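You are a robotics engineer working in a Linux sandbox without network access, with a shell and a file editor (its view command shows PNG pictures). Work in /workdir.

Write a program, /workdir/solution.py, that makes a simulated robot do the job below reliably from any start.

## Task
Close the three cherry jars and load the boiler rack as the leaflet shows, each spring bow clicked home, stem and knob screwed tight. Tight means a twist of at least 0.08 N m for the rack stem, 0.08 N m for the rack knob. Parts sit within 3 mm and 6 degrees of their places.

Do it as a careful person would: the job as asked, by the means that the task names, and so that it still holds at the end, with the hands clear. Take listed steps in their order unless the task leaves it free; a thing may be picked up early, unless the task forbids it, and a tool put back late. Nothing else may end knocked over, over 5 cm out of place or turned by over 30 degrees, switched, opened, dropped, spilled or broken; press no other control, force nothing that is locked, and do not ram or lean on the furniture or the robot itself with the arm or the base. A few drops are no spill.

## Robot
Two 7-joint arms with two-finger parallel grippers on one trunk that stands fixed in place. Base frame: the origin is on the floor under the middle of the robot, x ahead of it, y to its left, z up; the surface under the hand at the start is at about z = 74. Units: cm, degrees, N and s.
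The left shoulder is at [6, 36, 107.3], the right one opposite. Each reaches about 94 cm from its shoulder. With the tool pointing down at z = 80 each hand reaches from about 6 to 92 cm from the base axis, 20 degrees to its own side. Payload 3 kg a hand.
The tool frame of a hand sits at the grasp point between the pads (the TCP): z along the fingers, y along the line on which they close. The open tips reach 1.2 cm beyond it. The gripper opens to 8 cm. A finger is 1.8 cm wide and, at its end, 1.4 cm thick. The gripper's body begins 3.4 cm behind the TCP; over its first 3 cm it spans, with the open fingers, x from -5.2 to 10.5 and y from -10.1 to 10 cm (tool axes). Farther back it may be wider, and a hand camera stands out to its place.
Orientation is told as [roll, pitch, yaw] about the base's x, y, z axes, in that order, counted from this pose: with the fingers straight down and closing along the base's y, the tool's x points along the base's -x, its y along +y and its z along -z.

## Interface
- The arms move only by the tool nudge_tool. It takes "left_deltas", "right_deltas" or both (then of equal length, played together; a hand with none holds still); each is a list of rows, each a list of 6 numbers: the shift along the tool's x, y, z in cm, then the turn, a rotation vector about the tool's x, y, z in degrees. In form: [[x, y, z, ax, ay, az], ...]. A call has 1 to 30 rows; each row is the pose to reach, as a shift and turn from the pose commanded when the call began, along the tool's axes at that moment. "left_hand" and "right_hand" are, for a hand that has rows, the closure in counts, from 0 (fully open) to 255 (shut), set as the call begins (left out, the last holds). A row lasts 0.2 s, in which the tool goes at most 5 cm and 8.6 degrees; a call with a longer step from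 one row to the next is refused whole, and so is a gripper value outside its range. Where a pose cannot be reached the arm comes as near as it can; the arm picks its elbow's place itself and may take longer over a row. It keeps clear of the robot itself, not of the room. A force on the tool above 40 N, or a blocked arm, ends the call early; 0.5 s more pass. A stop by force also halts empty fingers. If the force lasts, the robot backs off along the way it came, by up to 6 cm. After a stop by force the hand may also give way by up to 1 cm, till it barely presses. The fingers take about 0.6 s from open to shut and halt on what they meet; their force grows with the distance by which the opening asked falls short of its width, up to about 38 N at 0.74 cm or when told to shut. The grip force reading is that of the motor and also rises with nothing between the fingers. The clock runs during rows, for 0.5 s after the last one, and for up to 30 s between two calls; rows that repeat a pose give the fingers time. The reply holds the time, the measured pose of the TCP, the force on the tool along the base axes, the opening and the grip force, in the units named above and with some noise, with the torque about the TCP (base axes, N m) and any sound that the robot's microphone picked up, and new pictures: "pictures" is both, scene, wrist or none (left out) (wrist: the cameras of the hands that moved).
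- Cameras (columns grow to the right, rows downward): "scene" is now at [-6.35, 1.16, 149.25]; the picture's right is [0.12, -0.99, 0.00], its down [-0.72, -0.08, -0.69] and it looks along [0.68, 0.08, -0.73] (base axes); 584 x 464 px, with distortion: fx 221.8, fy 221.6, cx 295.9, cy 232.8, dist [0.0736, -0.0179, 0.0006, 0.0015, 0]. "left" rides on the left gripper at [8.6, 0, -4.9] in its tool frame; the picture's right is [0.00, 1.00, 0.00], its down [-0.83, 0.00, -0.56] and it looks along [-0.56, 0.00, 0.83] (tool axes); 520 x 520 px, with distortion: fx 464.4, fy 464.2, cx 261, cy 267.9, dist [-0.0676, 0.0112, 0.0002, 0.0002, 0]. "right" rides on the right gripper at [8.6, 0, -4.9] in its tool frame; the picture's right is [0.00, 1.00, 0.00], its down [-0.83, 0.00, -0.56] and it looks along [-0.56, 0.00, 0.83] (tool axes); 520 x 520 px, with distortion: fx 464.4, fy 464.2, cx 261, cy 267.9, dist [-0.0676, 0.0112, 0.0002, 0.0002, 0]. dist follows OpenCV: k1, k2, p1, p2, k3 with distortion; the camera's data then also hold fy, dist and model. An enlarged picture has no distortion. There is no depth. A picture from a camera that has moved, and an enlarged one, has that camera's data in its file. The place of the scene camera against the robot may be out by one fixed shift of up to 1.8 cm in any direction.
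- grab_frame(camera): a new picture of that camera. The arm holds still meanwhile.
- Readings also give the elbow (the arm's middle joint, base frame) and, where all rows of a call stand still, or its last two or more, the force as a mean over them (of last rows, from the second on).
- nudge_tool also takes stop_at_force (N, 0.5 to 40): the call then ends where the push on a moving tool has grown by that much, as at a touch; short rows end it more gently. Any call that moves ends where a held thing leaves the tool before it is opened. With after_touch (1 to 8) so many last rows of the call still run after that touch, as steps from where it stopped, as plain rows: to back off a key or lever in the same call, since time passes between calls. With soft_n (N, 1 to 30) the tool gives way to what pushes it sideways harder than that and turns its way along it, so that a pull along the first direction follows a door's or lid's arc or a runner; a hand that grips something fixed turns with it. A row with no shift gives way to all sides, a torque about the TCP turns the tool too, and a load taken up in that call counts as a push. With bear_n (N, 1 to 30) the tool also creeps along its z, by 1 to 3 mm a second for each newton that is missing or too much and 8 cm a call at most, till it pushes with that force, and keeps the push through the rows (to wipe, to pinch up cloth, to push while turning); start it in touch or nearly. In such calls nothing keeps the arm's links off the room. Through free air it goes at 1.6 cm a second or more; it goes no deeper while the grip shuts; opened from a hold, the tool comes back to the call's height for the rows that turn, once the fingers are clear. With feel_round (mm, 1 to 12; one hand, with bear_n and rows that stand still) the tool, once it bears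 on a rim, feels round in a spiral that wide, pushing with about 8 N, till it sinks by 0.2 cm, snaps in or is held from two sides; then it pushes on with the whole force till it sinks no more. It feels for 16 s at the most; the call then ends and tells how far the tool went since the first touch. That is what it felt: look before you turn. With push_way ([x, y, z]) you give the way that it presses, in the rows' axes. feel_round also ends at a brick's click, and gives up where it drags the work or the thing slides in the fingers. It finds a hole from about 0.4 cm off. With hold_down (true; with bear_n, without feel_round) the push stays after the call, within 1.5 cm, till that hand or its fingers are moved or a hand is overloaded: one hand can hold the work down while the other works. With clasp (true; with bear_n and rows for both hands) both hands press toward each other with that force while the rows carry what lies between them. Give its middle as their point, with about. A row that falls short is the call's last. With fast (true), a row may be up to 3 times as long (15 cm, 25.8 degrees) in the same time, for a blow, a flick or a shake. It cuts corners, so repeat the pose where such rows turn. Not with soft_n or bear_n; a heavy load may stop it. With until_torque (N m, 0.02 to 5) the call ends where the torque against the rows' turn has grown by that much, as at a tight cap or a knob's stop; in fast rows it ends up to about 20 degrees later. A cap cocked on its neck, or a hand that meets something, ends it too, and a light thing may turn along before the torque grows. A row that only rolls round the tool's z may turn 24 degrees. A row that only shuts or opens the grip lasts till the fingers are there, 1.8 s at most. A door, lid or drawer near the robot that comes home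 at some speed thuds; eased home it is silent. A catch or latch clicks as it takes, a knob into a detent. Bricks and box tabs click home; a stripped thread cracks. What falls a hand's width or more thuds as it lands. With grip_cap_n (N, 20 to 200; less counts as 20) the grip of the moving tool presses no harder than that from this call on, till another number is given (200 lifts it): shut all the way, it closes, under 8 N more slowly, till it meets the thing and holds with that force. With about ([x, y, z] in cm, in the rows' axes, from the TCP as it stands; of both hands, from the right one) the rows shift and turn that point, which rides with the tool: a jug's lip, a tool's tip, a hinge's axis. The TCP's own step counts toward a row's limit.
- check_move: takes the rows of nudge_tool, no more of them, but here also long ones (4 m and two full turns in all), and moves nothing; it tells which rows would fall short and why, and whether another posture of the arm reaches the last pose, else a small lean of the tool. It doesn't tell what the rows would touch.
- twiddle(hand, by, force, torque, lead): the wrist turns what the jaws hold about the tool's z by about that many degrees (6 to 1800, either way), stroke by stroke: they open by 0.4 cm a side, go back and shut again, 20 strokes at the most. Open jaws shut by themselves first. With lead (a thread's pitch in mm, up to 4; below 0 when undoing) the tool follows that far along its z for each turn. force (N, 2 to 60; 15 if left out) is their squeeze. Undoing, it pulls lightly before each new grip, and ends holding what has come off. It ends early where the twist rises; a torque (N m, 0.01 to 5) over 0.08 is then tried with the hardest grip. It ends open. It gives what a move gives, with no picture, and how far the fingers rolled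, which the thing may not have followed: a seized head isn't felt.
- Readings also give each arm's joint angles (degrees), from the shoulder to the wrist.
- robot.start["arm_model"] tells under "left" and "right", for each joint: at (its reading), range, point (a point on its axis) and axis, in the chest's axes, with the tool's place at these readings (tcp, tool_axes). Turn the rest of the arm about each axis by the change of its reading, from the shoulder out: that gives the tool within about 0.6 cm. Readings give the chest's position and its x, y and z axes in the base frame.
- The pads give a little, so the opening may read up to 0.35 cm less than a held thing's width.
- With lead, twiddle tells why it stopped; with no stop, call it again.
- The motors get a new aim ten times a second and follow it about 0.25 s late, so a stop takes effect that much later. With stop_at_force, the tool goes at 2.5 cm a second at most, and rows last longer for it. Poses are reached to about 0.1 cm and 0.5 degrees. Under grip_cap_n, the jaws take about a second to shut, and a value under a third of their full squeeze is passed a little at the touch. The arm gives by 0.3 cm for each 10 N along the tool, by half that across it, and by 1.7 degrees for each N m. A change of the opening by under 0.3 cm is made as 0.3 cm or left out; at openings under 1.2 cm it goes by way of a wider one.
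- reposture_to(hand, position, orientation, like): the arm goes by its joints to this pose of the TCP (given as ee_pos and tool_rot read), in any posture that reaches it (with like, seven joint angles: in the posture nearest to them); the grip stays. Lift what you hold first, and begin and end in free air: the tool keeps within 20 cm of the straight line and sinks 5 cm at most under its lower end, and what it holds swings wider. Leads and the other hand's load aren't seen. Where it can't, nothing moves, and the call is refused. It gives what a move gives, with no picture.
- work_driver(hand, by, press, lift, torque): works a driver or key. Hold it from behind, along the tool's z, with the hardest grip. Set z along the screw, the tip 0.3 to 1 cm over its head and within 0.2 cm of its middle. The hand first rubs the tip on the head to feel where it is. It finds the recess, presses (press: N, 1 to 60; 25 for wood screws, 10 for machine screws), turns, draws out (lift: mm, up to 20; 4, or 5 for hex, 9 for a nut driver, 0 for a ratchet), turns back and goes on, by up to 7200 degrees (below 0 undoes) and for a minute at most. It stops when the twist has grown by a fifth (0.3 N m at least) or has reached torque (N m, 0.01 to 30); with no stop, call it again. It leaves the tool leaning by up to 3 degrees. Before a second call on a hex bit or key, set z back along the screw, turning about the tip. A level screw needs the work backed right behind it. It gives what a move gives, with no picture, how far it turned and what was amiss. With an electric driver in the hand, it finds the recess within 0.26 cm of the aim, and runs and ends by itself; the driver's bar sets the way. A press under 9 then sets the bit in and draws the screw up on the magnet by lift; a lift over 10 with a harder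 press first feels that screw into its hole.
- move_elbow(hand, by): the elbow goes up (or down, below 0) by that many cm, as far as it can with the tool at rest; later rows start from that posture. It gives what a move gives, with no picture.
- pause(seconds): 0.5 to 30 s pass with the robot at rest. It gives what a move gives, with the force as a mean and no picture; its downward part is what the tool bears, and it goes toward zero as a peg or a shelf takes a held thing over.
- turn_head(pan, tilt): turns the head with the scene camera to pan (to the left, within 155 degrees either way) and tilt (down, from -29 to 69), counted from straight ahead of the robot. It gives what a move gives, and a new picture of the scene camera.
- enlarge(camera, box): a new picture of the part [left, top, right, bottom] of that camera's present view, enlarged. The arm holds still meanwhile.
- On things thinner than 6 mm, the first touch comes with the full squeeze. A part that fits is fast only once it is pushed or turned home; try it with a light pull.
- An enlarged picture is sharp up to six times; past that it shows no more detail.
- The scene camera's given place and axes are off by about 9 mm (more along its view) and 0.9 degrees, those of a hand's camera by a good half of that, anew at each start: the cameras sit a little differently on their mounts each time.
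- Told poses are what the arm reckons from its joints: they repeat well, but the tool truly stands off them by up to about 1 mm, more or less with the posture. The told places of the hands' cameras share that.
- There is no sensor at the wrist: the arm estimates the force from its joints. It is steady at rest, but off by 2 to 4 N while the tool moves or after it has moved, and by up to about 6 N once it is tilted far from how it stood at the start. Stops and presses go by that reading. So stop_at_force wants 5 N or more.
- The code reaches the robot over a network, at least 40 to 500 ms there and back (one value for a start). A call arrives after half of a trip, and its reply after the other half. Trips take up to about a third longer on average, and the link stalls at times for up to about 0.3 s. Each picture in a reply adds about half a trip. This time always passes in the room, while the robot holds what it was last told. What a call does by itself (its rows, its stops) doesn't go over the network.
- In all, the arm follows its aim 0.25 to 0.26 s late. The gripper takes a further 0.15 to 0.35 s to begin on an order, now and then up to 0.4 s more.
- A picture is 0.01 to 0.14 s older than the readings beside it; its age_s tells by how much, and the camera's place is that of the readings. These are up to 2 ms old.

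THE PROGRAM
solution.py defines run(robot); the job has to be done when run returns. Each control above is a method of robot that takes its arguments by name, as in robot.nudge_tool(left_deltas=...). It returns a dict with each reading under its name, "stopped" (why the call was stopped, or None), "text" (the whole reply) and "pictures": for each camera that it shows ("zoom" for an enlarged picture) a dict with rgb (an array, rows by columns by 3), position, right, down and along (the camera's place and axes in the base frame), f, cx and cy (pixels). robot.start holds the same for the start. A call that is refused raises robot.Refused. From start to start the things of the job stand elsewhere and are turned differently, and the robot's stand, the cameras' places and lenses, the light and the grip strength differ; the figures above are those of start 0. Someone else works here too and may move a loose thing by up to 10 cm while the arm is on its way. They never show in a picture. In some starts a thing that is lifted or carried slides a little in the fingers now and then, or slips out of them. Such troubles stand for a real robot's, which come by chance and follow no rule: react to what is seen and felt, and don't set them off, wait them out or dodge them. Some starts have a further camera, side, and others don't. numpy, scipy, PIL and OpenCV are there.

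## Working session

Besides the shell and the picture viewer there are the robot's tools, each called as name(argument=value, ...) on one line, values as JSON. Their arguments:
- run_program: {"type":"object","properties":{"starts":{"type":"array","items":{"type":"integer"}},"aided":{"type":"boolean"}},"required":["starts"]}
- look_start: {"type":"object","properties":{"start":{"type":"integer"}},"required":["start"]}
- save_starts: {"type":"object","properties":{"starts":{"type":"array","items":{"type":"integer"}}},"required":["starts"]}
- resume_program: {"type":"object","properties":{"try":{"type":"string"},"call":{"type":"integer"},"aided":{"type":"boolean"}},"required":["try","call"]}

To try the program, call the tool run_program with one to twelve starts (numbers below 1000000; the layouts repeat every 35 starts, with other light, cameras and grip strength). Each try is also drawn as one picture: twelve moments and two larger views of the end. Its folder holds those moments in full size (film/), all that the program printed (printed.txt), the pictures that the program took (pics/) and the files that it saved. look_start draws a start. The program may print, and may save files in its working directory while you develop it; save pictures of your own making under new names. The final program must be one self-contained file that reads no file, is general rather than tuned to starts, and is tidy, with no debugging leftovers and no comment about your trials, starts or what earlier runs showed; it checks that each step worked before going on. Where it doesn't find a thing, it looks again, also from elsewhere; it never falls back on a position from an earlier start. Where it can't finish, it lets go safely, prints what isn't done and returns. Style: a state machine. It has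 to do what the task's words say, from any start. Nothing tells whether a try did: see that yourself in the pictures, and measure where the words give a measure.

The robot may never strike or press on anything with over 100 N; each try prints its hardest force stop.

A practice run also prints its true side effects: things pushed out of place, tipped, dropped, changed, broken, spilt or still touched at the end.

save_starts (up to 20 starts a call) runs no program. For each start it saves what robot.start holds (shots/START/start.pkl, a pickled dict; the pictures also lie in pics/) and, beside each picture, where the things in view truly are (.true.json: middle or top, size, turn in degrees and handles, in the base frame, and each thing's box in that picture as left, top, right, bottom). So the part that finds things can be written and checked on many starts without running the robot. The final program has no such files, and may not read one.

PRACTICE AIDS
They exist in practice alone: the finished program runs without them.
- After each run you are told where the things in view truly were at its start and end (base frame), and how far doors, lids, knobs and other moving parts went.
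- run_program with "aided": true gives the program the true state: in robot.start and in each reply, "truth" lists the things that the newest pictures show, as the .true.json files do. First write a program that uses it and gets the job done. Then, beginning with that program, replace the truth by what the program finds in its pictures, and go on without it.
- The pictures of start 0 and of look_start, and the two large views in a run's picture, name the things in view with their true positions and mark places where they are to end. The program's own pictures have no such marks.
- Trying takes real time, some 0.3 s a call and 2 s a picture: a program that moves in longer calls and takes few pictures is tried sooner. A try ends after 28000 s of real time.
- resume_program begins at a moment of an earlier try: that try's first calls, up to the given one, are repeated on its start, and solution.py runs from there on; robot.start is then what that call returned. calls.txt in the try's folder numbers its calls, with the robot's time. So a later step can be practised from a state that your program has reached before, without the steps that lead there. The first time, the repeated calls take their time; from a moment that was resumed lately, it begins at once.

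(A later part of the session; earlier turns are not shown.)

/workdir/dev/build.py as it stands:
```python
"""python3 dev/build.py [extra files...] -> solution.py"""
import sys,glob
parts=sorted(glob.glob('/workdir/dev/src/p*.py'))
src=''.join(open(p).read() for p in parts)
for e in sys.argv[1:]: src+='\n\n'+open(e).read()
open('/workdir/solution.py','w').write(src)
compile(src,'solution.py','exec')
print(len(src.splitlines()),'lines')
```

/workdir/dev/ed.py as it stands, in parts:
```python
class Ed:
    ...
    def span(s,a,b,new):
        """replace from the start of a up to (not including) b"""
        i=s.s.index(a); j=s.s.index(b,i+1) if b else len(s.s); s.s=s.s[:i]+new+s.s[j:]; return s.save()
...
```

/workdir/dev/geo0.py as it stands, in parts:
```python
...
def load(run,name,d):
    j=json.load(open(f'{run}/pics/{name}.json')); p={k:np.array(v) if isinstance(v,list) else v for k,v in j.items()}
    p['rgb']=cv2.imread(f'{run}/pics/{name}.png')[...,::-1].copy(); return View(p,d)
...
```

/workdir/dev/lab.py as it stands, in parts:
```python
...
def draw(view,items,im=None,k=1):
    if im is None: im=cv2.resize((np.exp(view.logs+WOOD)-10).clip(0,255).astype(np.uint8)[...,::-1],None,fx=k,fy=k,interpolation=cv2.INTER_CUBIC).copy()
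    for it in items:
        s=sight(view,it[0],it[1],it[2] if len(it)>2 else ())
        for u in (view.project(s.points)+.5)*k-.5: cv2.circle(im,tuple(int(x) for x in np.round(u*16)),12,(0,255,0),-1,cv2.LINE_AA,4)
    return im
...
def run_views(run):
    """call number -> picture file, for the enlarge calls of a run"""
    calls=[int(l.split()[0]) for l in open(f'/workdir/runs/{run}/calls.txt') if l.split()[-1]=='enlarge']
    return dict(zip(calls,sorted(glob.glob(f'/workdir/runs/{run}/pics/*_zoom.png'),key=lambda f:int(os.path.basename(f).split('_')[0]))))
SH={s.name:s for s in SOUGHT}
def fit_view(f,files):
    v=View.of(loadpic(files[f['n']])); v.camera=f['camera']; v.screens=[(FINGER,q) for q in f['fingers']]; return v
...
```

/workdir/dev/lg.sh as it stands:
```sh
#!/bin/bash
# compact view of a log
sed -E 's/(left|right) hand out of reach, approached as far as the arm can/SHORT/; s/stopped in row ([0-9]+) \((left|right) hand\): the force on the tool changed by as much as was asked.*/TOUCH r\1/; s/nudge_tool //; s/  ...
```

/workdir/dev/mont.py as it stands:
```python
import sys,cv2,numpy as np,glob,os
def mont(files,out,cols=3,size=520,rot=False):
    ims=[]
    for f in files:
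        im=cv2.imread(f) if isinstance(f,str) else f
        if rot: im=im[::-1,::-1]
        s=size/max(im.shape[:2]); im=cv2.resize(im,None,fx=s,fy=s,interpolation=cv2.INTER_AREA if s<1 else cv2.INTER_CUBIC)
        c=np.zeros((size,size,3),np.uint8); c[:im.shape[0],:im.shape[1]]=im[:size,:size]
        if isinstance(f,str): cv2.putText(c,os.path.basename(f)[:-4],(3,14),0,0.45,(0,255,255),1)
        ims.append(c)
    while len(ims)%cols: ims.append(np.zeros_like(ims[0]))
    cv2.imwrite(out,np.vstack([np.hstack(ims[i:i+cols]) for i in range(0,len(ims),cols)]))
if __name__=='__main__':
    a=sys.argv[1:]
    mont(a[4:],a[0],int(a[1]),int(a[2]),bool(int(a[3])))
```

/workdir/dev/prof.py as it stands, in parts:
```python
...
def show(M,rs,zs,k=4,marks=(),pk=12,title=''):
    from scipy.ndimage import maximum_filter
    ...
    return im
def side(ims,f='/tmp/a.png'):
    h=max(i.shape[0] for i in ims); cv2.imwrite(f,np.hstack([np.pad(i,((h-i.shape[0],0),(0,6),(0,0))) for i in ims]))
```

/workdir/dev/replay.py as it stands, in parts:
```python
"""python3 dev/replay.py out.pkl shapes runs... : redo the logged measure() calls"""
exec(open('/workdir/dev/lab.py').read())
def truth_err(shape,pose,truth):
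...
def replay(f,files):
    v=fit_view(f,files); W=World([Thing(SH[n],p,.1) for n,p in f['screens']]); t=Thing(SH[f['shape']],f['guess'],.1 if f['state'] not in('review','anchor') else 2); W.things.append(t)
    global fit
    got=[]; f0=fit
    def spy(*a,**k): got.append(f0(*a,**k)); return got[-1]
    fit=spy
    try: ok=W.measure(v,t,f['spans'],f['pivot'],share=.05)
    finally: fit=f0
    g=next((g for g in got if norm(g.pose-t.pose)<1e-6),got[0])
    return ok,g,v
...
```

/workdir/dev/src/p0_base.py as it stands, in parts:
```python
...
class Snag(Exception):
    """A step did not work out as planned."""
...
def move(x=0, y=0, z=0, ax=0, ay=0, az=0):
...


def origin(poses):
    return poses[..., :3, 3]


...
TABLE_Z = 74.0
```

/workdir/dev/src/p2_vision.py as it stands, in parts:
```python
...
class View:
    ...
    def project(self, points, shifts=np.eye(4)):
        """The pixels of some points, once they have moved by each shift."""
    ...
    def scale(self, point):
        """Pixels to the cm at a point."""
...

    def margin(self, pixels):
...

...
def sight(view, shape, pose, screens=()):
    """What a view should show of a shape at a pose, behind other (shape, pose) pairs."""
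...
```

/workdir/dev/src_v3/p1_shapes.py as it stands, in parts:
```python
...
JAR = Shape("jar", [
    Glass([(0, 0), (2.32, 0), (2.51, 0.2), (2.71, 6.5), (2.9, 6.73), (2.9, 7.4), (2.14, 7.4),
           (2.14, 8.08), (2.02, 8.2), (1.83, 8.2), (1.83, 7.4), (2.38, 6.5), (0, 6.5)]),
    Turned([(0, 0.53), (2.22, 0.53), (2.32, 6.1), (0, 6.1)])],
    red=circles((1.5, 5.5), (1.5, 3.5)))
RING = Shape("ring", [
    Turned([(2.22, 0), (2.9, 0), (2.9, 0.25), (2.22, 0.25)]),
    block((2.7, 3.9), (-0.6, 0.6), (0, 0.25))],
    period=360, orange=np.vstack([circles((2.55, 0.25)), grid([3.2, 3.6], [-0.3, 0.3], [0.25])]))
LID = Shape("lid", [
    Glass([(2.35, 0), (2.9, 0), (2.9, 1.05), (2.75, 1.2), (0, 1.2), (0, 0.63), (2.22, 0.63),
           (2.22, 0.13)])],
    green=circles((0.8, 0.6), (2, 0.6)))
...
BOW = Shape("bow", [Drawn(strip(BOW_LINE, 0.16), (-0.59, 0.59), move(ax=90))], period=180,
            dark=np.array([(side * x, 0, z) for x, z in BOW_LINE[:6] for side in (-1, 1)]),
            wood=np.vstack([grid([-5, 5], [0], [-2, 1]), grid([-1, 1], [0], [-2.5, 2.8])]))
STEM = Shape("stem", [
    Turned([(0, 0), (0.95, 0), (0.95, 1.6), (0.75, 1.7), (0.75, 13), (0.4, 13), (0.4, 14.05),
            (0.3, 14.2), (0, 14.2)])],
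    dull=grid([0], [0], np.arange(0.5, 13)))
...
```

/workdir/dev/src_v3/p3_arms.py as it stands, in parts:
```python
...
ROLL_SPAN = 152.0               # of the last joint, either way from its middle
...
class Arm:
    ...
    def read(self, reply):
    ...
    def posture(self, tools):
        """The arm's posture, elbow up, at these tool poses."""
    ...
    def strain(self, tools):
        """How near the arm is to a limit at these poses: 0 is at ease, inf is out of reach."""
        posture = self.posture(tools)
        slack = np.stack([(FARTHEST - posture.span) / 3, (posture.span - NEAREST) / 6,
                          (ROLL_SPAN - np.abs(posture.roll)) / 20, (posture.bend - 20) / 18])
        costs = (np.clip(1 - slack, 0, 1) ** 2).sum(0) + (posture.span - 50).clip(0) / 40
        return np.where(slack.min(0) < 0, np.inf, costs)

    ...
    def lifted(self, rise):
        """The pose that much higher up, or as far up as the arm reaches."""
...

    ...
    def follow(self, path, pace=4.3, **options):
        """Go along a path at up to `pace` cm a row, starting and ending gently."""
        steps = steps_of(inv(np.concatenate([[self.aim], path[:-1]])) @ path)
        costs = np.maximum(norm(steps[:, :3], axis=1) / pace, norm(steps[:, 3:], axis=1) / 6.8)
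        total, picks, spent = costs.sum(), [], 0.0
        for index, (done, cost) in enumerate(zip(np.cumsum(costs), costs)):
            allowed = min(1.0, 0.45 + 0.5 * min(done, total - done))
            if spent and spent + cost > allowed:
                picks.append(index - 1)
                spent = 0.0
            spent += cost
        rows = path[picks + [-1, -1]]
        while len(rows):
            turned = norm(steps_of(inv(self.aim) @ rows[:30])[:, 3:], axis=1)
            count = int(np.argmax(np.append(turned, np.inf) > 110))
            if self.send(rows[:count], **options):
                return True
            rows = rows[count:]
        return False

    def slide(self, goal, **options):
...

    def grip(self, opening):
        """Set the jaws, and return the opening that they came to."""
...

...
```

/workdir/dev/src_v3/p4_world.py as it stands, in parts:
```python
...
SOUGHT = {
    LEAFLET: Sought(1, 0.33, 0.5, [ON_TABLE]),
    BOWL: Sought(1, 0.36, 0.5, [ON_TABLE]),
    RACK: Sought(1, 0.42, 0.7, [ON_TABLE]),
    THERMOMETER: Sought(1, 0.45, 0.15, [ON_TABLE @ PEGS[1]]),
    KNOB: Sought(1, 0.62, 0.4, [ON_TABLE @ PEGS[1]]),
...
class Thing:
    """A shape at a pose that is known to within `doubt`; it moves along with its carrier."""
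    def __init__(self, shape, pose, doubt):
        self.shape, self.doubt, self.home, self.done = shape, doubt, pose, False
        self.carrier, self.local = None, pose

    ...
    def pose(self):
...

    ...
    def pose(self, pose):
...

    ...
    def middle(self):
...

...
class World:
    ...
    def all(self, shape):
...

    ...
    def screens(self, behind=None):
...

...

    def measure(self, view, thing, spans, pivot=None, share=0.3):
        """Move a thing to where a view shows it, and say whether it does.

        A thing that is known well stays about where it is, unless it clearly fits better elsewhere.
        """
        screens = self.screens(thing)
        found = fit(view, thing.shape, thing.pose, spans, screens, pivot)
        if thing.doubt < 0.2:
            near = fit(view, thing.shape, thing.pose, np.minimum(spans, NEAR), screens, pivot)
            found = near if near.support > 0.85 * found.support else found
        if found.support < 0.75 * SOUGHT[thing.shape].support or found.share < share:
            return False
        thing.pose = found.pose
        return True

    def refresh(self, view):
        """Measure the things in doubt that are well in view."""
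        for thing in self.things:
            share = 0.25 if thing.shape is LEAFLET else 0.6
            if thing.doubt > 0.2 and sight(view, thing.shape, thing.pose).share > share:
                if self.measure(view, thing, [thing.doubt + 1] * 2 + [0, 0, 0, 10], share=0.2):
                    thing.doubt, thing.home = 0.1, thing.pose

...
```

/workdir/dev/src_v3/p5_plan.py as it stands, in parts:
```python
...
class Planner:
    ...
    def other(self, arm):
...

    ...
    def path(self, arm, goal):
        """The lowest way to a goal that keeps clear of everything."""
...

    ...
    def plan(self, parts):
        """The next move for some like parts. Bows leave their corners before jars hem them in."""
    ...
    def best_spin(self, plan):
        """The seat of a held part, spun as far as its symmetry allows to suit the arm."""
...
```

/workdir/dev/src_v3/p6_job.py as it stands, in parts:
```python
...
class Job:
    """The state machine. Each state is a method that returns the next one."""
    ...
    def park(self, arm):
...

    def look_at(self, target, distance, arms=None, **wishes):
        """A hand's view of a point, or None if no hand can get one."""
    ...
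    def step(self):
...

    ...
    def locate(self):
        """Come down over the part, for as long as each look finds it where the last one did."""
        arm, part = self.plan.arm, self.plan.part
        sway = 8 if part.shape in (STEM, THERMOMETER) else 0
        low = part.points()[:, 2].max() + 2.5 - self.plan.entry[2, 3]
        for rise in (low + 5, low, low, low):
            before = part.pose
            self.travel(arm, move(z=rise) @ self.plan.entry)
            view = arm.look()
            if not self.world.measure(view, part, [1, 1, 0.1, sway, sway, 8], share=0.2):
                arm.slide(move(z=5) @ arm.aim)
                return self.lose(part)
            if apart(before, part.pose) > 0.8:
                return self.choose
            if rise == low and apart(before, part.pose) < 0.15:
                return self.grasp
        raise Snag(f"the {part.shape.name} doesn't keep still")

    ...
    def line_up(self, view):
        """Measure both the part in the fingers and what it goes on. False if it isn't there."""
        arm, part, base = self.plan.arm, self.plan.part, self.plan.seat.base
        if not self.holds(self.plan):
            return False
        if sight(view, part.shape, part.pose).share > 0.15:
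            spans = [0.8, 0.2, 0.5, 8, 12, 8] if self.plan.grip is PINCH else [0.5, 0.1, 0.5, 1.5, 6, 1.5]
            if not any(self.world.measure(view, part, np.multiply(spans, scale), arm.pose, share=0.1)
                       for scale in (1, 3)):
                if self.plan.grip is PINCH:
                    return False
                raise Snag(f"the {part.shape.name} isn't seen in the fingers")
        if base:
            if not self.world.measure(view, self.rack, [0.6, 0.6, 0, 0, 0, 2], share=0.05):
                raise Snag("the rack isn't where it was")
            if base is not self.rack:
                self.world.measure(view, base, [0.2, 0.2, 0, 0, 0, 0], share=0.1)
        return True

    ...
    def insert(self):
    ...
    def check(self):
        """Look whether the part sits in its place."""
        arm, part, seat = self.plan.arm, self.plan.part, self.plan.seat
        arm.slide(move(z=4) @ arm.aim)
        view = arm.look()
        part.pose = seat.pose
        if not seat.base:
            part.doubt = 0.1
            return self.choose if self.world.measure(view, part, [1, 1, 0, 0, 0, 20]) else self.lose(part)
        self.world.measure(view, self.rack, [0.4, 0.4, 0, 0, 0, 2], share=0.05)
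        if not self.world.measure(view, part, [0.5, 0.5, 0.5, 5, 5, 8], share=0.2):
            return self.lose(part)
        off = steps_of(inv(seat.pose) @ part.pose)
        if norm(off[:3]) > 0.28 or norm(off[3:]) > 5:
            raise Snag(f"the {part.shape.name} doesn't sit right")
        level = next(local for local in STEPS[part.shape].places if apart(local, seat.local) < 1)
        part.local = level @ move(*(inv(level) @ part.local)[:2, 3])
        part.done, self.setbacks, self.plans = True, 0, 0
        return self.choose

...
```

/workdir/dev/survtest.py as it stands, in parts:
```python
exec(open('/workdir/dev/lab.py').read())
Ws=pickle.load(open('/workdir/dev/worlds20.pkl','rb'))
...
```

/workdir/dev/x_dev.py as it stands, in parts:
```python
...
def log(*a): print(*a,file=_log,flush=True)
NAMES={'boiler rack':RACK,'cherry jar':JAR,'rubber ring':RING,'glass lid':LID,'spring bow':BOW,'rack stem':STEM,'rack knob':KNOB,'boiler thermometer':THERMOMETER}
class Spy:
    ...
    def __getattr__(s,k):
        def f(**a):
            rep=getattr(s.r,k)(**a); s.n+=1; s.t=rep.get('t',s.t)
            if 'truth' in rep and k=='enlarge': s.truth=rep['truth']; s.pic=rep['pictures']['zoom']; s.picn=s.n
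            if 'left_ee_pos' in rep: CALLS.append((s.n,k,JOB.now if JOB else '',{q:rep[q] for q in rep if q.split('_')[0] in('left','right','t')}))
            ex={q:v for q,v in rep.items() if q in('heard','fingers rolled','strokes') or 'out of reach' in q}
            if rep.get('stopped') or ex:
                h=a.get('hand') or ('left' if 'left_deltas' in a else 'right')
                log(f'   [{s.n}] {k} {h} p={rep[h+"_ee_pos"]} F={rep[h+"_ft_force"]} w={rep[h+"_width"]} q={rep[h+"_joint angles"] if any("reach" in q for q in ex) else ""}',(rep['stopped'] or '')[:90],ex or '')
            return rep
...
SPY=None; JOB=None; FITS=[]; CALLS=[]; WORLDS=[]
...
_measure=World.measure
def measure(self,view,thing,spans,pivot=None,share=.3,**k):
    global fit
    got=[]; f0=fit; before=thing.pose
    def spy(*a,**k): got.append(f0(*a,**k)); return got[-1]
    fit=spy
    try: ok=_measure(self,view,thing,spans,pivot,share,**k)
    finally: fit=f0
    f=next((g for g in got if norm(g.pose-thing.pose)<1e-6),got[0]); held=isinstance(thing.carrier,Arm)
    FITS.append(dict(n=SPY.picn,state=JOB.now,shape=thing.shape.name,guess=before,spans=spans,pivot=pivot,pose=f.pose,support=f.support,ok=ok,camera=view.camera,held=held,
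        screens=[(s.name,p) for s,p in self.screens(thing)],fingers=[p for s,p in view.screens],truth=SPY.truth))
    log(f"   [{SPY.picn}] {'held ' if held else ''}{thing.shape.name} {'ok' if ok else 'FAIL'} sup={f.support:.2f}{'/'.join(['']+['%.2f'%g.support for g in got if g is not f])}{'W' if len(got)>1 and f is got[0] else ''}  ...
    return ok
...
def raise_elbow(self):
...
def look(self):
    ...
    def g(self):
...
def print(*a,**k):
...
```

```bash
cd /workdir; python3 - <<'E'
import sys; sys.path.insert(0,'/workdir/dev'); from ed import Ed
e=Ed('p3')
e.rep('''                          (ROLL_SPAN - np.abs(posture.roll)) / 20, (posture.bend - 20) / 18])''',
'''                          (ROLL_SPAN - np.abs(posture.roll)) / 20, (posture.bend - 20) / 18,
                          (norm(posture.wrist - self.shoulder * [1, -1, 1], axis=-1) - 30) / 6])''')
e=Ed('p6')
e.rep('''            view = arm.look()
            if not self.world.measure(view, part, [1, 1, 0.1, sway, sway, 8], share=0.2):
''','''            view = arm.look()
            if (self.world.share(view, part) > 0.25
                    and not self.world.measure(view, part, [1, 1, 0.1, sway, sway, 8])):
''')
e.span('''        if base:
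            if not self.world.measure(view, self.rack, [0.6''','''        return True

    def bring''','''        if base and self.world.share(view, self.rack) > 0.06:
            if not self.world.measure(view, self.rack, [0.6, 0.6, 0, 0, 0, 2]):
                raise Snag("the rack isn't where it was")
        if base not in (None, self.rack) and self.world.share(view, base) > 0.25:
            self.world.measure(view, base, [0.2, 0.2, 0, 0, 0, 0])
''')
e.rep("np.multiply(spans, scale), arm.pose, share=0.1)","np.multiply(spans, scale), arm.pose)")
e.rep("self.world.measure(view, self.rack, [0.4, 0.4, 0, 0, 0, 2], share=0.05)","self.world.measure(view, self.rack, [0.4, 0.4, 0, 0, 0, 2])")
e.rep("[0.5, 0.5, 0.5, 5, 5, 8], share=0.2)","[0.5, 0.5, 0.5, 5, 5, 8])")
e=Ed('p4')
e.rep('''    def measure(self, view, thing, spans, pivot=None, share=0.3):''','''    def share(self, view, thing):
        """How much of a thing a view should show."""
        return sight(view, thing.shape, thing.pose, self.screens(thing)).share

    def measure(self, view, thing, spans, pivot=None):''')
e.rep("or found.share < share:","or found.share < 0.05:")
e.rep('''            if thing.doubt > 0.2 and sight(view, thing.shape, thing.pose).share > share:
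                if self.measure(view, thing, [thing.doubt + 1] * 2 + [0, 0, 0, 10], share=0.2):
                    thing.doubt, thing.home = 0.1, thing.pose''','''            if (thing.doubt > 0.2 and sight(view, thing.shape, thing.pose).share > share
                    and self.share(view, thing) > 0.2
                    and self.measure(view, thing, [thing.doubt + 1] * 2 + [0, 0, 0, 10])):
                thing.doubt = 0.1''')
e.rep("self.shape, self.doubt, self.home, self.done = shape, doubt, pose, False","self.shape, self.doubt, self.done = shape, doubt, False")
e=Ed('/workdir/dev/x_dev.py')
e.rep("def measure(self,view,thing,spans,pivot=None,share=.3,**k):","def measure(self,view,thing,spans,pivot=None,**k):").rep("_measure(self,view,thing,spans,pivot,share,**k)","_measure(self,view,thing,spans,pivot,**k)")
Ed('/workdir/dev/replay.py').rep(",share=.05)",")")
E
cat > dev/x_drop.py <<'E'
# ---- drop-data collection (dev only) ----
RNG=None; DROPS=[]; NDONE={}
_carry=Job.carry
def carry(self):
    global RNG
    if RNG is None:
        RNG=np.random.default_rng(int(abs(self.robot.start['left_ee_pos'][0]*1000+self.robot.start['right_ee_pos'][1]*77))); self.mode=RNG.random(3)
    part=self.plan.part; sh=part.shape; k=sum(p.done for p in self.world.all(sh))
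    keep=(sh is JAR and (k<2 or self.mode[0]<.6)) or (sh is RING and (self.mode[1]<.4 or k<1) and k<len(self.world.all(JAR))) or (sh is STEM and self.mode[2]<.3) or not self.plan.seat.base
    if keep: return _carry(self)
    self.plan=self.plan._replace(seat=self.planner.best_spin(self.plan)); arm,seat=self.plan.arm,self.plan.seat
    low=self.step().entry+.8; high=max(low+3,TABLE_Z+13-seat.pose[2,3] if sh is STEM else 0)
    self.park(self.planner.other(arm)); arm.raise_elbow(); path=self.planner.path(arm,move(z=high)@seat.pose@inv(part.local))
    u=RNG.uniform(0,1.15); i=int(min(u,1)*(len(path)-1))
    arm.follow(path[:i+1]); at=part.pose
    try: arm.follow(path[i:i+25],**{arm.name+'_hand':int(np.clip(255*(1-(arm.width+1.2)/8),0,255))})
    except Snag as s: log('   snag',s)
    self.world.things.remove(part); SOUGHT[sh]=SOUGHT[sh]._replace(count=SOUGHT[sh].count-1)
    arm.grip(8); arm.slide(arm.lifted(8)); spot=np.r_[origin(at)[:2],TABLE_Z+3]; views=[]; truths=[]
    def shoot(spot,rolls):
        for roll in rolls:
            try: v=self.look_at(spot,32,tilt=15,roll=roll)
            except Snag as s: log('   snag',s); continue
            if v: views.append(dict(n=v.n,camera=v.camera,fingers=[p for _,p in v.screens],spot=spot)); truths.append(SPY.truth)
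    shoot(spot,(-100,0,100))
    T=self.robot.grab_frame(camera='scene').get('truth',[]); known=[t.middle() for t in self.world.all(sh)]+[d['truth']['centre'] for d in DROPS if d['shape']==sh.name and d['truth']]
    C=[t for L in truths+[T] for t in L if NAMES.get(t['name']) is sh and min([norm(np.subtract(t['centre'],q)) for q in known]+[9])>1.2]
    t=C[-1] if C else None
    if t and norm(t['centre'][:2]-spot[:2])>8: shoot(np.r_[np.array(t['centre'][:2])+RNG.uniform(-4,4,2),TABLE_Z+3],(100,0,-100))
    DROPS.append(dict(shape=sh.name,at=at,u=u,views=views,truth=t,truths=truths,world=[(x.shape.name,x.pose,x.doubt) for x in self.world.things],done=[x.done for x in self.world.things]))
    log('   DROP',sh.name,'u=%.2f'%u,'from',origin(at),'->',t and (t['centre'],t['yaw'],t['tilt']),'d=%.1f'%norm(t['centre'][:2]-spot[:2]) if t else '')
    pickle.dump(DROPS,open('drops.pkl','wb'))
    if sh is STEM:
        SOUGHT[sh]=SOUGHT[sh]._replace(count=1); g=Thing(STEM,seat.pose,.1); g.done=True; self.world.things.append(g)
    if sh is JAR:
        for s in (RING,LID,BOW):
            x=self.world.all(s)[-1]; x.done=True
    self.setbacks=self.plans=0; self.plan=None
    return self.choose
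carry.__name__='carry'; Job.carry=carry
E
python3 dev/build.py dev/x_dev.py dev/x_drop.py
```

```text
1817 lines
```

run_program(starts=[106,107,112,115,117,121,123], aided=true)

```text
start 106: the program ran to its end; ended at 1252 s after 500 calls; force stops 0; side effects: none; picture: runs/034_start106/film.png
truly, at the start (base frame, cm): boiler rack middle [61.4, 6.9, 76.3], turned 97.0 degrees; cherry jar middle [55.4, 39.0, 78.1], turned 10.0 degrees; rubber ring middle [50.2, -10.2, 76.5], turned 158.0 degrees; glass lid middle [58.5, -13.6, 77.0], turned -112.0 degrees; cherry jar middle [63.3, 27.8, 78.1], turned -168.0 degrees; rubber ring middle [47.0, -18.0, 76.5], turned 158.0 degrees; glass lid middle [55.2, -21.4, 77.0], turned -112.0 degrees; cherry jar middle [81.9, 28.8, 78.1], turned -8.0 degrees; rubber ring middle [43.8, -25.9, 76.5], turned 158.0 degrees; glass lid middle [52.0, -29.3, 77.0], turned -112.0 degrees; boiler thermometer middle [74.0, 37.0, 84.2], turned -90.0 degrees; spring bow middle [81.9, -2.0, 74.6], turned 121.0 degrees; spring bow middle [53.3, -39.9, 74.6], turned 33.0 degrees; spring bow middle [86.4, -19.5, 74.6], turned -137.0 degrees; rack stem middle [74.0, 23.0, 83.1], turned -90.0 degrees; rack knob middle [74.0, 30.0, 78.1], turned -90.0 degrees
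truly, at the end (base frame, cm): boiler rack middle [61.4, 6.9, 76.3], turned 97.0 degrees; cherry jar middle [63.7, 12.1, 79.3], turned 2.0 degrees; rubber ring middle [64.0, 12.6, 82.7], turned 67.0 degrees; glass lid middle [59.6, -8.8, 75.9], turned -148.0 degrees; cherry jar middle [56.0, 6.3, 79.3], turned 71.0 degrees; rubber ring middle [53.9, -4.3, 74.1], turned 167.0 degrees; glass lid middle [57.4, -4.4, 75.7], turned -76.0 degrees; cherry jar middle [64.9, 2.4, 79.3], turned 149.0 degrees; rubber ring middle [55.5, 6.2, 82.7], turned -175.0 degrees; glass lid middle [52.9, -2.4, 75.6], turned -160.0 degrees; boiler thermometer middle [57.0, 12.8, 83.4], turned 81.0 degrees; spring bow middle [51.4, -1.0, 74.6], turned -138.0 degrees; spring bow middle [56.0, 6.2, 83.4], turned 99.0 degrees; spring bow middle [52.5, 1.7, 75.7], turned 145.0 degrees; rack stem middle [61.4, 6.9, 83.4], turned -53.0 degrees; rack knob middle [60.0, 18.0, 76.1], turned -70.0 degrees
The jars are closed and the rack is loaded.

start 107: the program ran to its end; ended at 1397 s after 539 calls; force stops 0; side effects: none; picture: runs/034_start107/film.png
truly, at the start (base frame, cm): boiler rack middle [55.5, 5.4, 76.3], turned 171.0 degrees; cherry jar middle [59.7, 30.5, 78.1], turned 168.0 degrees; rubber ring middle [48.1, -16.6, 76.5], turned -152.0 degrees; glass lid middle [55.9, -12.3, 77.0], turned -62.0 degrees; cherry jar middle [67.6, 24.4, 78.1], turned 91.0 degrees; rubber ring middle [52.1, -24.0, 76.5], turned -152.0 degrees; glass lid middle [59.9, -19.8, 77.0], turned -62.0 degrees; cherry jar middle [38.7, 19.6, 78.1], turned 110.0 degrees; rubber ring middle [56.1, -31.5, 76.5], turned -152.0 degrees; glass lid middle [64.0, -27.3, 77.0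], turned -62.0 degrees; boiler thermometer middle [76.4, 25.2, 84.2], turned -92.0 degrees; spring bow middle [78.5, -1.8, 74.6], turned -144.0 degrees; spring bow middle [92.9, -32.9, 74.6], turned 8.0 degrees; spring bow middle [69.9, -43.0, 74.6], turned -141.0 degrees; rack stem middle [76.0, 11.2, 83.1], turned -92.0 degrees; rack knob middle [76.2, 18.2, 78.1], turned -92.0 degrees
truly, at the end (base frame, cm): boiler rack middle [55.5, 5.4, 76.3], turned 171.0 degrees; cherry jar middle [60.8, 7.2, 79.3], turned -164.0 degrees; rubber ring middle [61.3, 7.4, 82.7], turned 21.0 degrees; glass lid middle [54.5, -0.3, 83.4], turned -154.0 degrees; cherry jar middle [54.5, -0.3, 79.3], turned -122.0 degrees; rubber ring middle [54.4, -0.8, 82.7], turned -99.0 degrees; glass lid middle [51.0, 9.0, 83.4], turned 84.0 degrees; cherry jar middle [51.0, 9.0, 79.3], turned -49.0 degrees; rubber ring middle [57.3, 10.1, 77.6], turned -179.0 degrees; glass lid middle [65.1, -18.4, 75.3], turned -56.0 degrees; boiler thermometer middle [62.9, 20.3, 74.7], turned -86.0 degrees; spring bow middle [51.0, 9.0, 83.4], turned -152.0 degrees; spring bow middle [48.8, -8.1, 74.6], turned 52.0 degrees; spring bow middle [42.3, 9.3, 74.6], turned -91.0 degrees; rack stem middle [38.4, -3.2, 74.8], turned 20.0 degrees; rack knob middle [53.0, 4.6, 77.8], turned -21.0 degrees
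grasp: the fingers met something on the way to the lid
The jars are closed and the rack is loaded.

start 112: the program ran to its end; ended at 947 s after 450 calls; force stops 0; side effects: jar glass was dropped, not set down; jar stem was dropped, not set down; jar lid was dropped, not set down; picture: runs/034_start112/film.png
truly, at the start (base frame, cm): boiler rack middle [55.9, 10.7, 76.3], turned -153.0 degrees; cherry jar middle [51.0, 32.2, 78.1], turned 132.0 degrees; rubber ring middle [64.3, -11.5, 76.5], turned -175.0 degrees; glass lid middle [73.2, -10.8, 77.0], turned -85.0 degrees; cherry jar middle [76.1, 9.3, 78.1], turned -16.0 degrees; rubber ring middle [65.0, -20.0, 76.5], turned -175.0 degrees; glass lid middle [73.9, -19.2, 77.0], turned -85.0 degrees; cherry jar middle [85.8, 34.6, 78.1], turned 40.0 degrees; rubber ring middle [65.7, -28.4, 76.5], turned -175.0 degrees; glass lid middle [74.6, -27.7, 77.0], turned -85.0 degrees; boiler thermometer middle [73.1, 39.2, 84.2], turned -84.0 degrees; spring bow middle [90.8, -24.8, 74.6], turned 39.0 degrees; spring bow middle [52.7, -12.9, 74.6], turned -84.0 degrees; spring bow middle [82.7, -0.8, 74.6], turned -33.0 degrees; rack stem middle [74.6, 25.3, 83.1], turned -84.0 degrees; rack knob middle [73.9, 32.3, 78.1], turned -84.0 degrees
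truly, at the end (base frame, cm): boiler rack middle [55.9, 10.7, 76.3], turned -153.0 degrees; cherry jar middle [50.1, 11.0, 79.3], turned 61.0 degrees; rubber ring middle [58.7, 5.9, 83.3], turned -34.0 degrees; glass lid middle [92.2, 22.9, 75.4], turned -161.0 degrees; cherry jar middle [58.4, 5.6, 79.3], turned 163.0 degrees; rubber ring middle [65.0, -20.0, 76.5], turned -175.0 degrees; glass lid middle [73.9, -19.2, 77.0], turned -85.0 degrees; cherry jar middle [85.0, 22.1, 76.7], turned 88.0 degrees; rubber ring middle [48.7, 2.4, 74.9], turned 111.0 degrees; glass lid middle [63.2, -0.3, 74.6], turned -15.0 degrees; boiler thermometer middle [60.3, 26.4, 74.7], turned -67.0 degrees; spring bow middle [53.7, -15.5, 75.3], turned -138.0 degrees; spring bow middle [52.7, -12.9, 74.6], turned -84.0 degrees; spring bow middle [37.4, 8.4, 74.6], turned -146.0 degrees; rack stem middle [56.4, 11.5, 77.8], turned -35.0 degrees; rack knob middle [54.7, 52.6, 75.9], turned -56.0 degrees
carry: it found no way there; nothing moved
The jars are closed and the rack is loaded.

start 115: the program ran to its end; ended at 955 s after 405 calls; force stops 0; side effects: none; picture: runs/034_start115/film.png
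truly, at the start (base frame, cm): boiler rack middle [59.0, 13.1, 76.3], turned -98.0 degrees; cherry jar middle [44.3, 34.4, 78.1], turned 134.0 degrees; rubber ring middle [51.0, -7.4, 76.5], turned 164.0 degrees; glass lid middle [59.5, -9.8, 77.0], turned -106.0 degrees; cherry jar middle [33.3, 41.9, 78.1], turned 109.0 degrees; rubber ring middle [48.6, -15.5, 76.5], turned 164.0 degrees; glass lid middle [57.2, -18.0, 77.0], turned -106.0 degrees; cherry jar middle [39.1, 51.4, 78.1], turned 106.0 degrees; rubber ring middle [46.3, -23.7, 76.5], turned 164.0 degrees; glass lid middle [54.8, -26.2, 77.0], turned -106.0 degrees; boiler thermometer middle [68.6, 42.8, 84.2], turned -110.0 degrees; spring bow middle [78.9, -18.6, 74.6], turned 2.0 degrees; spring bow middle [88.4, -6.3, 74.6], turned 128.0 degrees; spring bow middle [70.2, -23.1, 74.6], turned 99.0 degrees; rack stem middle [63.9, 29.7, 83.1], turned -110.0 degrees; rack knob middle [66.2, 36.3, 78.1], turned -110.0 degrees
truly, at the end (base frame, cm): boiler rack middle [59.0, 13.1, 76.3], turned -98.0 degrees; cherry jar middle [55.7, 8.7, 79.3], turned 155.0 degrees; rubber ring middle [55.4, 8.4, 82.7], turned -127.0 degrees; glass lid middle [57.7, -1.7, 74.6], turned 157.0 degrees; cherry jar middle [64.8, 10.8, 79.1], turned 163.0 degrees; rubber ring middle [48.6, -15.6, 76.5], turned 164.0 degrees; glass lid middle [57.5, 0.9, 75.5], turned 175.0 degrees; cherry jar middle [57.0, 18.2, 79.3], turned 113.0 degrees; rubber ring middle [49.1, -18.9, 76.4], turned 174.0 degrees; glass lid middle [54.8, -26.2, 77.0], turned -106.0 degrees; boiler thermometer middle [60.1, 6.2, 75.9], turned -178.0 degrees; spring bow middle [32.5, 10.3, 74.6], turned 170.0 degrees; spring bow middle [36.7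, 15.3, 74.6], turned -135.0 degrees; spring bow middle [47.5, 17.2, 74.6], turned 84.0 degrees; rack stem middle [61.8, 20.1, 82.3], turned 126.0 degrees; rack knob middle [67.2, 36.4, 78.5], turned -111.0 degrees
The jars are closed and the rack is loaded.

start 117: the program ran to its end; ended at 280 s after 108 calls; force stops 0; side effects: none; picture: runs/034_start117/film.png
truly, at the start (base frame, cm): boiler rack middle [69.6, 0.0, 76.3], turned 1.0 degrees; cherry jar middle [46.0, 7.6, 78.1], turned 128.0 degrees; rubber ring middle [59.3, -22.3, 76.5], turned 180.0 degrees; glass lid middle [68.3, -22.3, 77.0], turned -90.0 degrees; cherry jar middle [82.4, 24.4, 78.1], turned 1.0 degrees; rubber ring middle [59.3, -30.8, 76.5], turned 180.0 degrees; glass lid middle [68.2, -30.8, 77.0], turned -90.0 degrees; cherry jar middle [57.0, 22.5, 78.1], turned -18.0 degrees; rubber ring middle [59.3, -39.3, 76.5], turned 180.0 degrees; glass lid middle [68.2, -39.3, 77.0], turned -90.0 degrees; boiler thermometer middle [71.0, 35.6, 84.2], turned -83.0 degrees; spring bow middle [78.2, -14.8, 76.7], turned -6.0 degrees; spring bow middle [36.7, -24.0, 74.6], turned -114.0 degrees; spring bow middle [88.3, -18.5, 74.6], turned 98.0 degrees; rack stem middle [72.8, 21.7, 83.1], turned -83.0 degrees; rack knob middle [71.9, 28.7, 78.1], turned -83.0 degrees
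truly, at the end (base frame, cm): boiler rack middle [69.6, 0.0, 76.3], turned 1.0 degrees; cherry jar middle [46.0, 7.6, 78.1], turned 128.0 degrees; rubber ring middle [59.3, -22.3, 76.5], turned 180.0 degrees; glass lid middle [68.3, -22.3, 77.0], turned -90.0 degrees; cherry jar middle [82.4, 24.4, 78.1], turned 1.0 degrees; rubber ring middle [59.3, -30.8, 76.5], turned 180.0 degrees; glass lid middle [68.2, -30.8, 77.0], turned -90.0 degrees; cherry jar middle [57.0, 22.5, 78.1], turned -18.0 degrees; rubber ring middle [59.3, -39.3, 76.5], turned 180.0 degrees; glass lid middle [68.2, -39.3, 77.0], turned -90.0 degrees; boiler thermometer middle [71.0, 35.6, 84.2], turned -83.0 degrees; spring bow middle [78.2, -14.8, 76.7], turned -6.0 degrees; spring bow middle [36.7, -24.0, 74.6], turned -114.0 degrees; spring bow middle [88.3, -18.5, 74.6], turned 98.0 degrees; rack stem middle [72.8, 21.7, 83.1], turned -83.0 degrees; rack knob middle [71.9, 28.7, 78.1], turned -83.0 degrees
Not in place: 3 x jar, 3 x ring, 3 x lid, 3 x bow, 1 x stem, 1 x knob, 1 x thermometer.

start 121: the program ran to its end; ended at 1094 s after 476 calls; force stops 0; side effects: none; picture: runs/034_start121/film.png
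truly, at the start (base frame, cm): boiler rack middle [69.1, 14.2, 76.3], turned 170.0 degrees; cherry jar middle [81.6, 59.0, 78.1], turned 174.0 degrees; rubber ring middle [51.2, -6.2, 76.5], turned -171.0 degrees; glass lid middle [60.0, -4.9, 77.0], turned -81.0 degrees; cherry jar middle [52.6, 36.8, 78.1], turned 11.0 degrees; rubber ring middle [52.5, -14.6, 76.5], turned -171.0 degrees; glass lid middle [61.3, -13.3, 77.0], turned -81.0 degrees; cherry jar middle [42.3, 42.4, 78.1], turned 165.0 degrees; rubber ring middle [53.8, -23.0, 76.5], turned -171.0 degrees; glass lid middle [62.6, -21.7, 77.0], turned -81.0 degrees; boiler thermometer middle [67.2, 48.0, 84.2], turned -79.0 degrees; spring bow middle [60.5, -32.9, 74.6], turned 39.0 degrees; spring bow middle [86.4, -9.5, 74.6], turned -123.0 degrees; spring bow middle [81.8, -25.0, 74.6], turned 54.0 degrees; rack stem middle [69.8, 34.2, 83.1], turned -79.0 degrees; rack knob middle [68.5, 41.1, 78.1], turned -79.0 degrees
truly, at the end (base frame, cm): boiler rack middle [69.1, 14.2, 76.3], turned 170.0 degrees; cherry jar middle [64.9, 17.7, 79.3], turned 99.0 degrees; rubber ring middle [64.4, 17.8, 82.7], turned 173.0 degrees; glass lid middle [64.9, 2.5, 74.6], turned 102.0 degrees; cherry jar middle [68.2, 8.7, 79.3], turned -60.0 degrees; rubber ring middle [68.1, 8.3, 82.7], turned -99.0 degrees; glass lid middle [68.2, 8.7, 83.4], turned -129.0 degrees; cherry jar middle [74.5, 16.1, 79.3], turned -114.0 degrees; rubber ring middle [74.9, 16.3, 82.7], turned 20.0 degrees; boiler thermometer middle [60.2, 24.7, 74.7], turned 147.0 degrees; spring bow middle [64.9, 17.8, 83.4], turned -131.0 degrees; spring bow middle [54.5, 12.5, 74.6], turned 56.0 degrees; spring bow middle [58.9, 8.5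, 75.2], turned 129.0 degrees; rack stem middle [69.1, 14.2, 82.9], turned 22.0 degrees; rack knob middle [69.5, 34.9, 78.3], turned -104.0 degrees
The jars are closed and the rack is loaded.

start 123: the program ran to its end; ended at 995 s after 431 calls; force stops 0; side effects: none; picture: runs/034_start123/film.png
truly, at the start (base frame, cm): boiler rack middle [56.4, -4.0, 76.3], turned -151.0 degrees; cherry jar middle [76.2, 4.2, 78.1], turned 119.0 degrees; rubber ring middle [59.9, -26.0, 76.5], turned 179.0 degrees; glass lid middle [68.8, -26.2, 77.0], turned -91.0 degrees; cherry jar middle [44.3, 13.5, 78.1], turned -78.0 degrees; rubber ring middle [59.8, -34.5, 76.5], turned 179.0 degrees; glass lid middle [68.7, -34.7, 77.0], turned -91.0 degrees; cherry jar middle [71.3, 37.4, 78.1], turned 177.0 degrees; rubber ring middle [59.6, -43.0, 76.5], turned 179.0 degrees; glass lid middle [68.5, -43.2, 77.0], turned -91.0 degrees; boiler thermometer middle [64.8, 27.2, 84.2], turned -70.0 degrees; spring bow middle [87.7, -28.9, 74.6], turned -178.0 degrees; spring bow middle [46.5, -22.4, 74.6], turned -109.0 degrees; spring bow middle [83.4, -46.5, 74.6], turned 57.0 degrees; rack stem middle [69.5, 14.1, 83.1], turned -70.0 degrees; rack knob middle [67.1, 20.7, 78.1], turned -70.0 degrees
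truly, at the end (base frame, cm): boiler rack middle [56.4, -4.0, 76.3], turned -151.0 degrees; cherry jar middle [77.7, 4.3, 76.7], turned -138.0 degrees; rubber ring middle [59.7, 1.2, 82.7], turned 59.0 degrees; glass lid middle [68.9, -26.3, 77.0], turned -92.0 degrees; cherry jar middle [59.1, -8.9, 79.3], turned -133.0 degrees; rubber ring middle [59.8, -34.5, 76.5], turned 179.0 degrees; glass lid middle [65.0, -19.6, 75.3], turned -96.0 degrees; cherry jar middle [59.4, 0.8, 79.3], turned -117.0 degrees; rubber ring middle [67.4, -18.6, 74.1], turned 99.0 degrees; glass lid middle [69.8, -19.2, 75.7], turned 136.0 degrees; boiler thermometer middle [65.0, 26.8, 84.2], turned -134.0 degrees; spring bow middle [36.7, 28.7, 74.6], turned -45.0 degrees; spring bow middle [57.4, -5.9, 75.8], turned 39.0 degrees; spring bow middle [48.0, 7.3, 74.6], turned 18.0 degrees; rack stem middle [56.4, -4.0, 82.9], turned -20.0 degrees; rack knob middle [56.4, -4.0, 91.7], turned -131.0 degrees
The jars are closed and the rack is loaded.
```

```bash
cd /workdir; for r in runs/034_*; do echo $r $(grep ^cpu $r/log.txt); grep DROP $r/log.txt | sed -E 's/ +/ /g; s/DROP //; s/from \[ ?([-0-9.]+) ([-0-9.]+) ([0-9.]+) ?\]/z\3/' ; done | awk '{printf "%s; ", $0} /thermo/{print ""}' | cut -c1-1300; echo; dev/lg.sh runs/034_start117/log.txt | tail -32 | cut -c1-150
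```

```text
runs/034_start106 cpu 112.765134633;  ring u=0.30 z83.08 -> ([53.9, -4.3, 74.1], 166.0, 0) d=7.5;  ring u=1.08 z87.05 -> ([55.5, 6.2, 82.7], -175.0, 0) d=0.5;  lid u=0.19 z84.86 -> ([58.9, -9.4, 76.1], -155.0, 34) d=0.8;  lid u=0.36 z83.46 -> ([57.7, -4.6, 75.6], -70.0, 20) d=6.7;  lid u=0.49 z84.3 -> ([53.0, -2.4, 75.6], -159.0, 22) d=9.5;  bow u=1.02 z90.89 -> ([56.0, 6.3, 83.4], 97.0, 0) d=0.1;  bow u=0.36 z94.78 -> ([52.6, 1.5, 75.7], 146.0, 98) d=1.5;  bow u=0.28 z95.35 -> ([51.4, -1.0, 74.6], -138.0, 90) d=4.5;  stem u=1.11 z86.98 -> ([61.4, 6.9, 83.4], -53.0, 0) d=0.2;  knob u=0.51 z87.51 -> ([60.0, 18.0, 76.1], -70.0, 180) d=8.4;  thermometer u=1.09 z82.36 -> ([57.0, 12.8, 83.4], 81.0, 0) d=0.2; 
runs/034_start107 cpu 126.192660477;  ring u=1.13 z87.16 -> ([54.4, -0.7, 82.7], -99.0, 0) d=0.5;  ring u=0.16 z82.21 -> ([57.7, -22.4, 77.0], -135.0, 29) d=4.6;  lid u=0.17 z82.37 -> ([63.3, -18.5, 76.7], -78.0, 54) d=3.6;  lid u=1.12 z87.26 -> ([65.1, -18.4, 75.3], -56.0, 14) d=30.6;  lid u=1.14 z87.22 -> ([51.2, 8.9, 83.4], 87.0, 0) d=9.8;  bow u=0.40 z94.51 -> ([42.3, 9.3, 74.6], -91.0, 90) d=11.1;  bow u=1.14 z90.9 -> ([51.2, 8.9, 83.4], -128.0, 0) d=0.1;  bow u=0.21 z95.77 -> ([48.9, -7.6, 74.6], 52.0, 90) d=8.1;  stem u=0.83 z86.47 -> ([38.4, -3.2, 74.8], 20.0, 91) d=22.5;  knob u=0.77 z91.05 -> ([53.0, 4.6, 77.8], -21.0, 124) d=7.5;  thermometer u=0.20 z92.98 -> ([62.9, 20.3, 74.7], -86.0, 89) d=11.1; 
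runs/034_start112 cpu 85.867871372;  jar u=0.35 z93.98 -> ([85.1, 22.1, 76.7], 88.0, 87) d=8.3;  ring u=0.67 z85.23 -> ([53.3, 2.6, 77.3], 51.0, 133) d=6.5;  lid u=0.85 z86.43 -> ([63.2, -0.3, 74.6], -15.0, 180) d=2.4;  lid u=0.80 z86.69 -> ([54.5, 8.3, 83.6], 63.0, 9) d=0.8;  bow u=0.13 z100.53 -> ([53.7, -15.5, 75.3], -138.0, 90) d=16.6;  bow u=0.45 z94.21 -> ([37.4, 8.4, 74.6], -146.0, 90) d=12.3;  stem u=1.03 z87.05 -> ([56.4, 11.4, 77.8], -36.0, 81) d=1.0;  knob u=1.01 z93.73 -> ([54.7, 52.6, 75.9], -56.0, 86) d=41.9;  thermometer u=0.24 z93.05 -> ([60.3, 26.4, 74.7], -67.0, 89) d=13.4; 
runs/034_start115 cpu 81.981911857;  jar u=1.12 z80.63 -> ([64.6, 12.2, 79.3], 109.0, 0) d=0.1;  ring u=0.12 z81.91 -> ([49.1, -18.9, 76.4], 174.0, 21) d=1.7;  ring u=1.15 z87.22 -> ([55.4, 8.3, 82.7], -127.0, 0) d=0.5;  lid u=0.64 z86.16 -> ([57.7, -1.7, 74.6], 157.0, 180) d=3.8;  lid u=0.62 z85. -> ([57.5, 0.9, 75.5], 175.0, 19) d=2.0;  bow u=0.47 z93.88 -> ([47.5, 17.2, 74.6], 84.0, 90) d=10.6;  bow u=0.20 z95.89 -> ([32.5, 10.3, 74.6], 170.0, 90) d=19.3;  stem u=0.54 z85.6 -> ([61.8, 20.1, 82.3], 126.0, 0) d=0.6;  knob u=0.06 z83.54 -> ([67.2, 36.4, 78.5], -110.0, 30) d=0.9;  thermometer u=0.97 z82.45 -> ([60.1, 6.2, 75.9], -178.0, 94) d=2.2; 
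runs/034_start117 cpu 40.35680847; runs/034_start121 cpu 120.543222127;  lid u=0.43 z83.92 -> ([67.5, -6.8, 74.6], -129.0, 0) d=3.0;  lid u=1.07 z87.35 -> ([68.2, 8.7, 83.4], -129.0, 0) d=0.2;  lid u=0.66 z86.22 -> ([64.9, 2.5, 74.6], 102.0, 180) d=1.4;  bow u=0.75 z92.53 -> ([54.5, 12.5, 74.6], 56.0, 90) d=6.9;  bow u=0.43 z94.29 -> ([58.9, 8.5, 75.2], 129.0, 107) d=6.0;  bow u=1.01 z90.93 -> ([64.9, 17.8, 83.4], -131.0, 0) d=0.2;  knob u=0.17 z83.09 -> ([69.5, 34.9, 78.3], -104.0, 33) d=1.7;  thermometer u=0.51 z87.11 -> ([60.2, 24.7, 74.7], 147.0, 89) d=8.5; 
runs/034_start123 cpu 82.931273707;  jar u=0.55 z87.97 -> ([77.7, 4.3, 76.7], -138.0, 87) d=16.7;  ring u=0.94 z87.04 -> ([67.4, -18.6, 74.1], 99.0, 0) d=11.3;  lid u=0.37 z83.51 -> ([65.0, -19.6, 75.3], -96.0, 11) d=5.4;  lid u=0.83 z86.29 -> ([69.8, -19.2, 75.7], 136.0, 156) d=9.4;  bow u=0.83 z91.8 -> ([57.4, -5.9, 75.8], 39.0, 90) d=1.3;  bow u=0.87 z91.53 -> ([48.0, 7.3, 74.6], 18.0, 90) d=11.8;  knob u=1.02 z93.81 -> ([56.4, -4.0, 91.7], -131.0, 0) d=0.2;  thermometer u=0.05 z84.65 -> ([65.0, 26.8, 84.2], -134.0, 4) d=0.6; 

[0] t=0 survey
 missing ['jar', 'bow']
[9] t=9.6 anchor
 [11] rack ok sup=.66 sh=1.00 mv[.27 .79 .44] err=[.36 .16 .49] dyaw=.5 tilt=.0/0
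[11] t=3.1 choose
[11] t=3.1 search
 missing ['bow']
[106] t=271.6 let_go
!! Not in place: 3 x jar, 3 x ring, 3 x lid, 3 x bow, 1 x stem, 1 x knob, 1 x thermometer.
cpu 4.35680847
```

```bash
cd /workdir; cat > dev/drops.py <<'E'
exec(open('/workdir/dev/lab.py').read())
DR=[]
for r in sorted(glob.glob('/workdir/runs/034_*')):
    if os.path.exists(r+'/drops.pkl'):
        files=run_views(os.path.basename(r))
        for d in pickle.load(open(r+'/drops.pkl','rb')): d['files']=files; d['run']=r[-3:]; DR.append(d)
def dviews(d): return [fit_view(v,d['files']) for v in d['views']]
def crop(v,c,half=8,size=160,im=None):
    im=draw(v,[]) if im is None else im; u=v.project(np.array([c],float))[0]; k=size/(2*half*v.scale(np.array(c)))
    return cv2.warpAffine(im,np.array([[k,0,size/2-k*u[0]],[0,k,size/2-k*u[1]]]),(size,size),flags=cv2.INTER_AREA)
def sheet(tiles,cols,out):
    while len(tiles)%cols: tiles.append(0*tiles[0])
    cv2.imwrite(out,np.vstack([np.hstack(tiles[i:i+cols]) for i in range(0,len(tiles),cols)]))
def label(im,t): cv2.putText(im,t,(2,11),0,.38,(0,255,255),1,cv2.LINE_AA); return im
E
python3 - <<'E'
exec(open('/workdir/dev/drops.py').read())
tiles=[]
order=sorted(range(len(DR)),key=lambda i:list(SH).index(DR[i]['shape']))
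for i in order:
    d=DR[i]; c=np.array(d['truth']['centre']); V=dviews(d)
    v=max(V,key=lambda v:v.margin(v.project(c[None]))[0])
    tiles.append(label(crop(v,c,9 if d['shape'] in('stem','thermometer') else 6.5,176),f"{i} {d['shape'][:5]} {d['truth']['tilt']}"))
sheet(tiles,10,'/tmp/a.png'); print(len(DR))
E
```

```text
57
```

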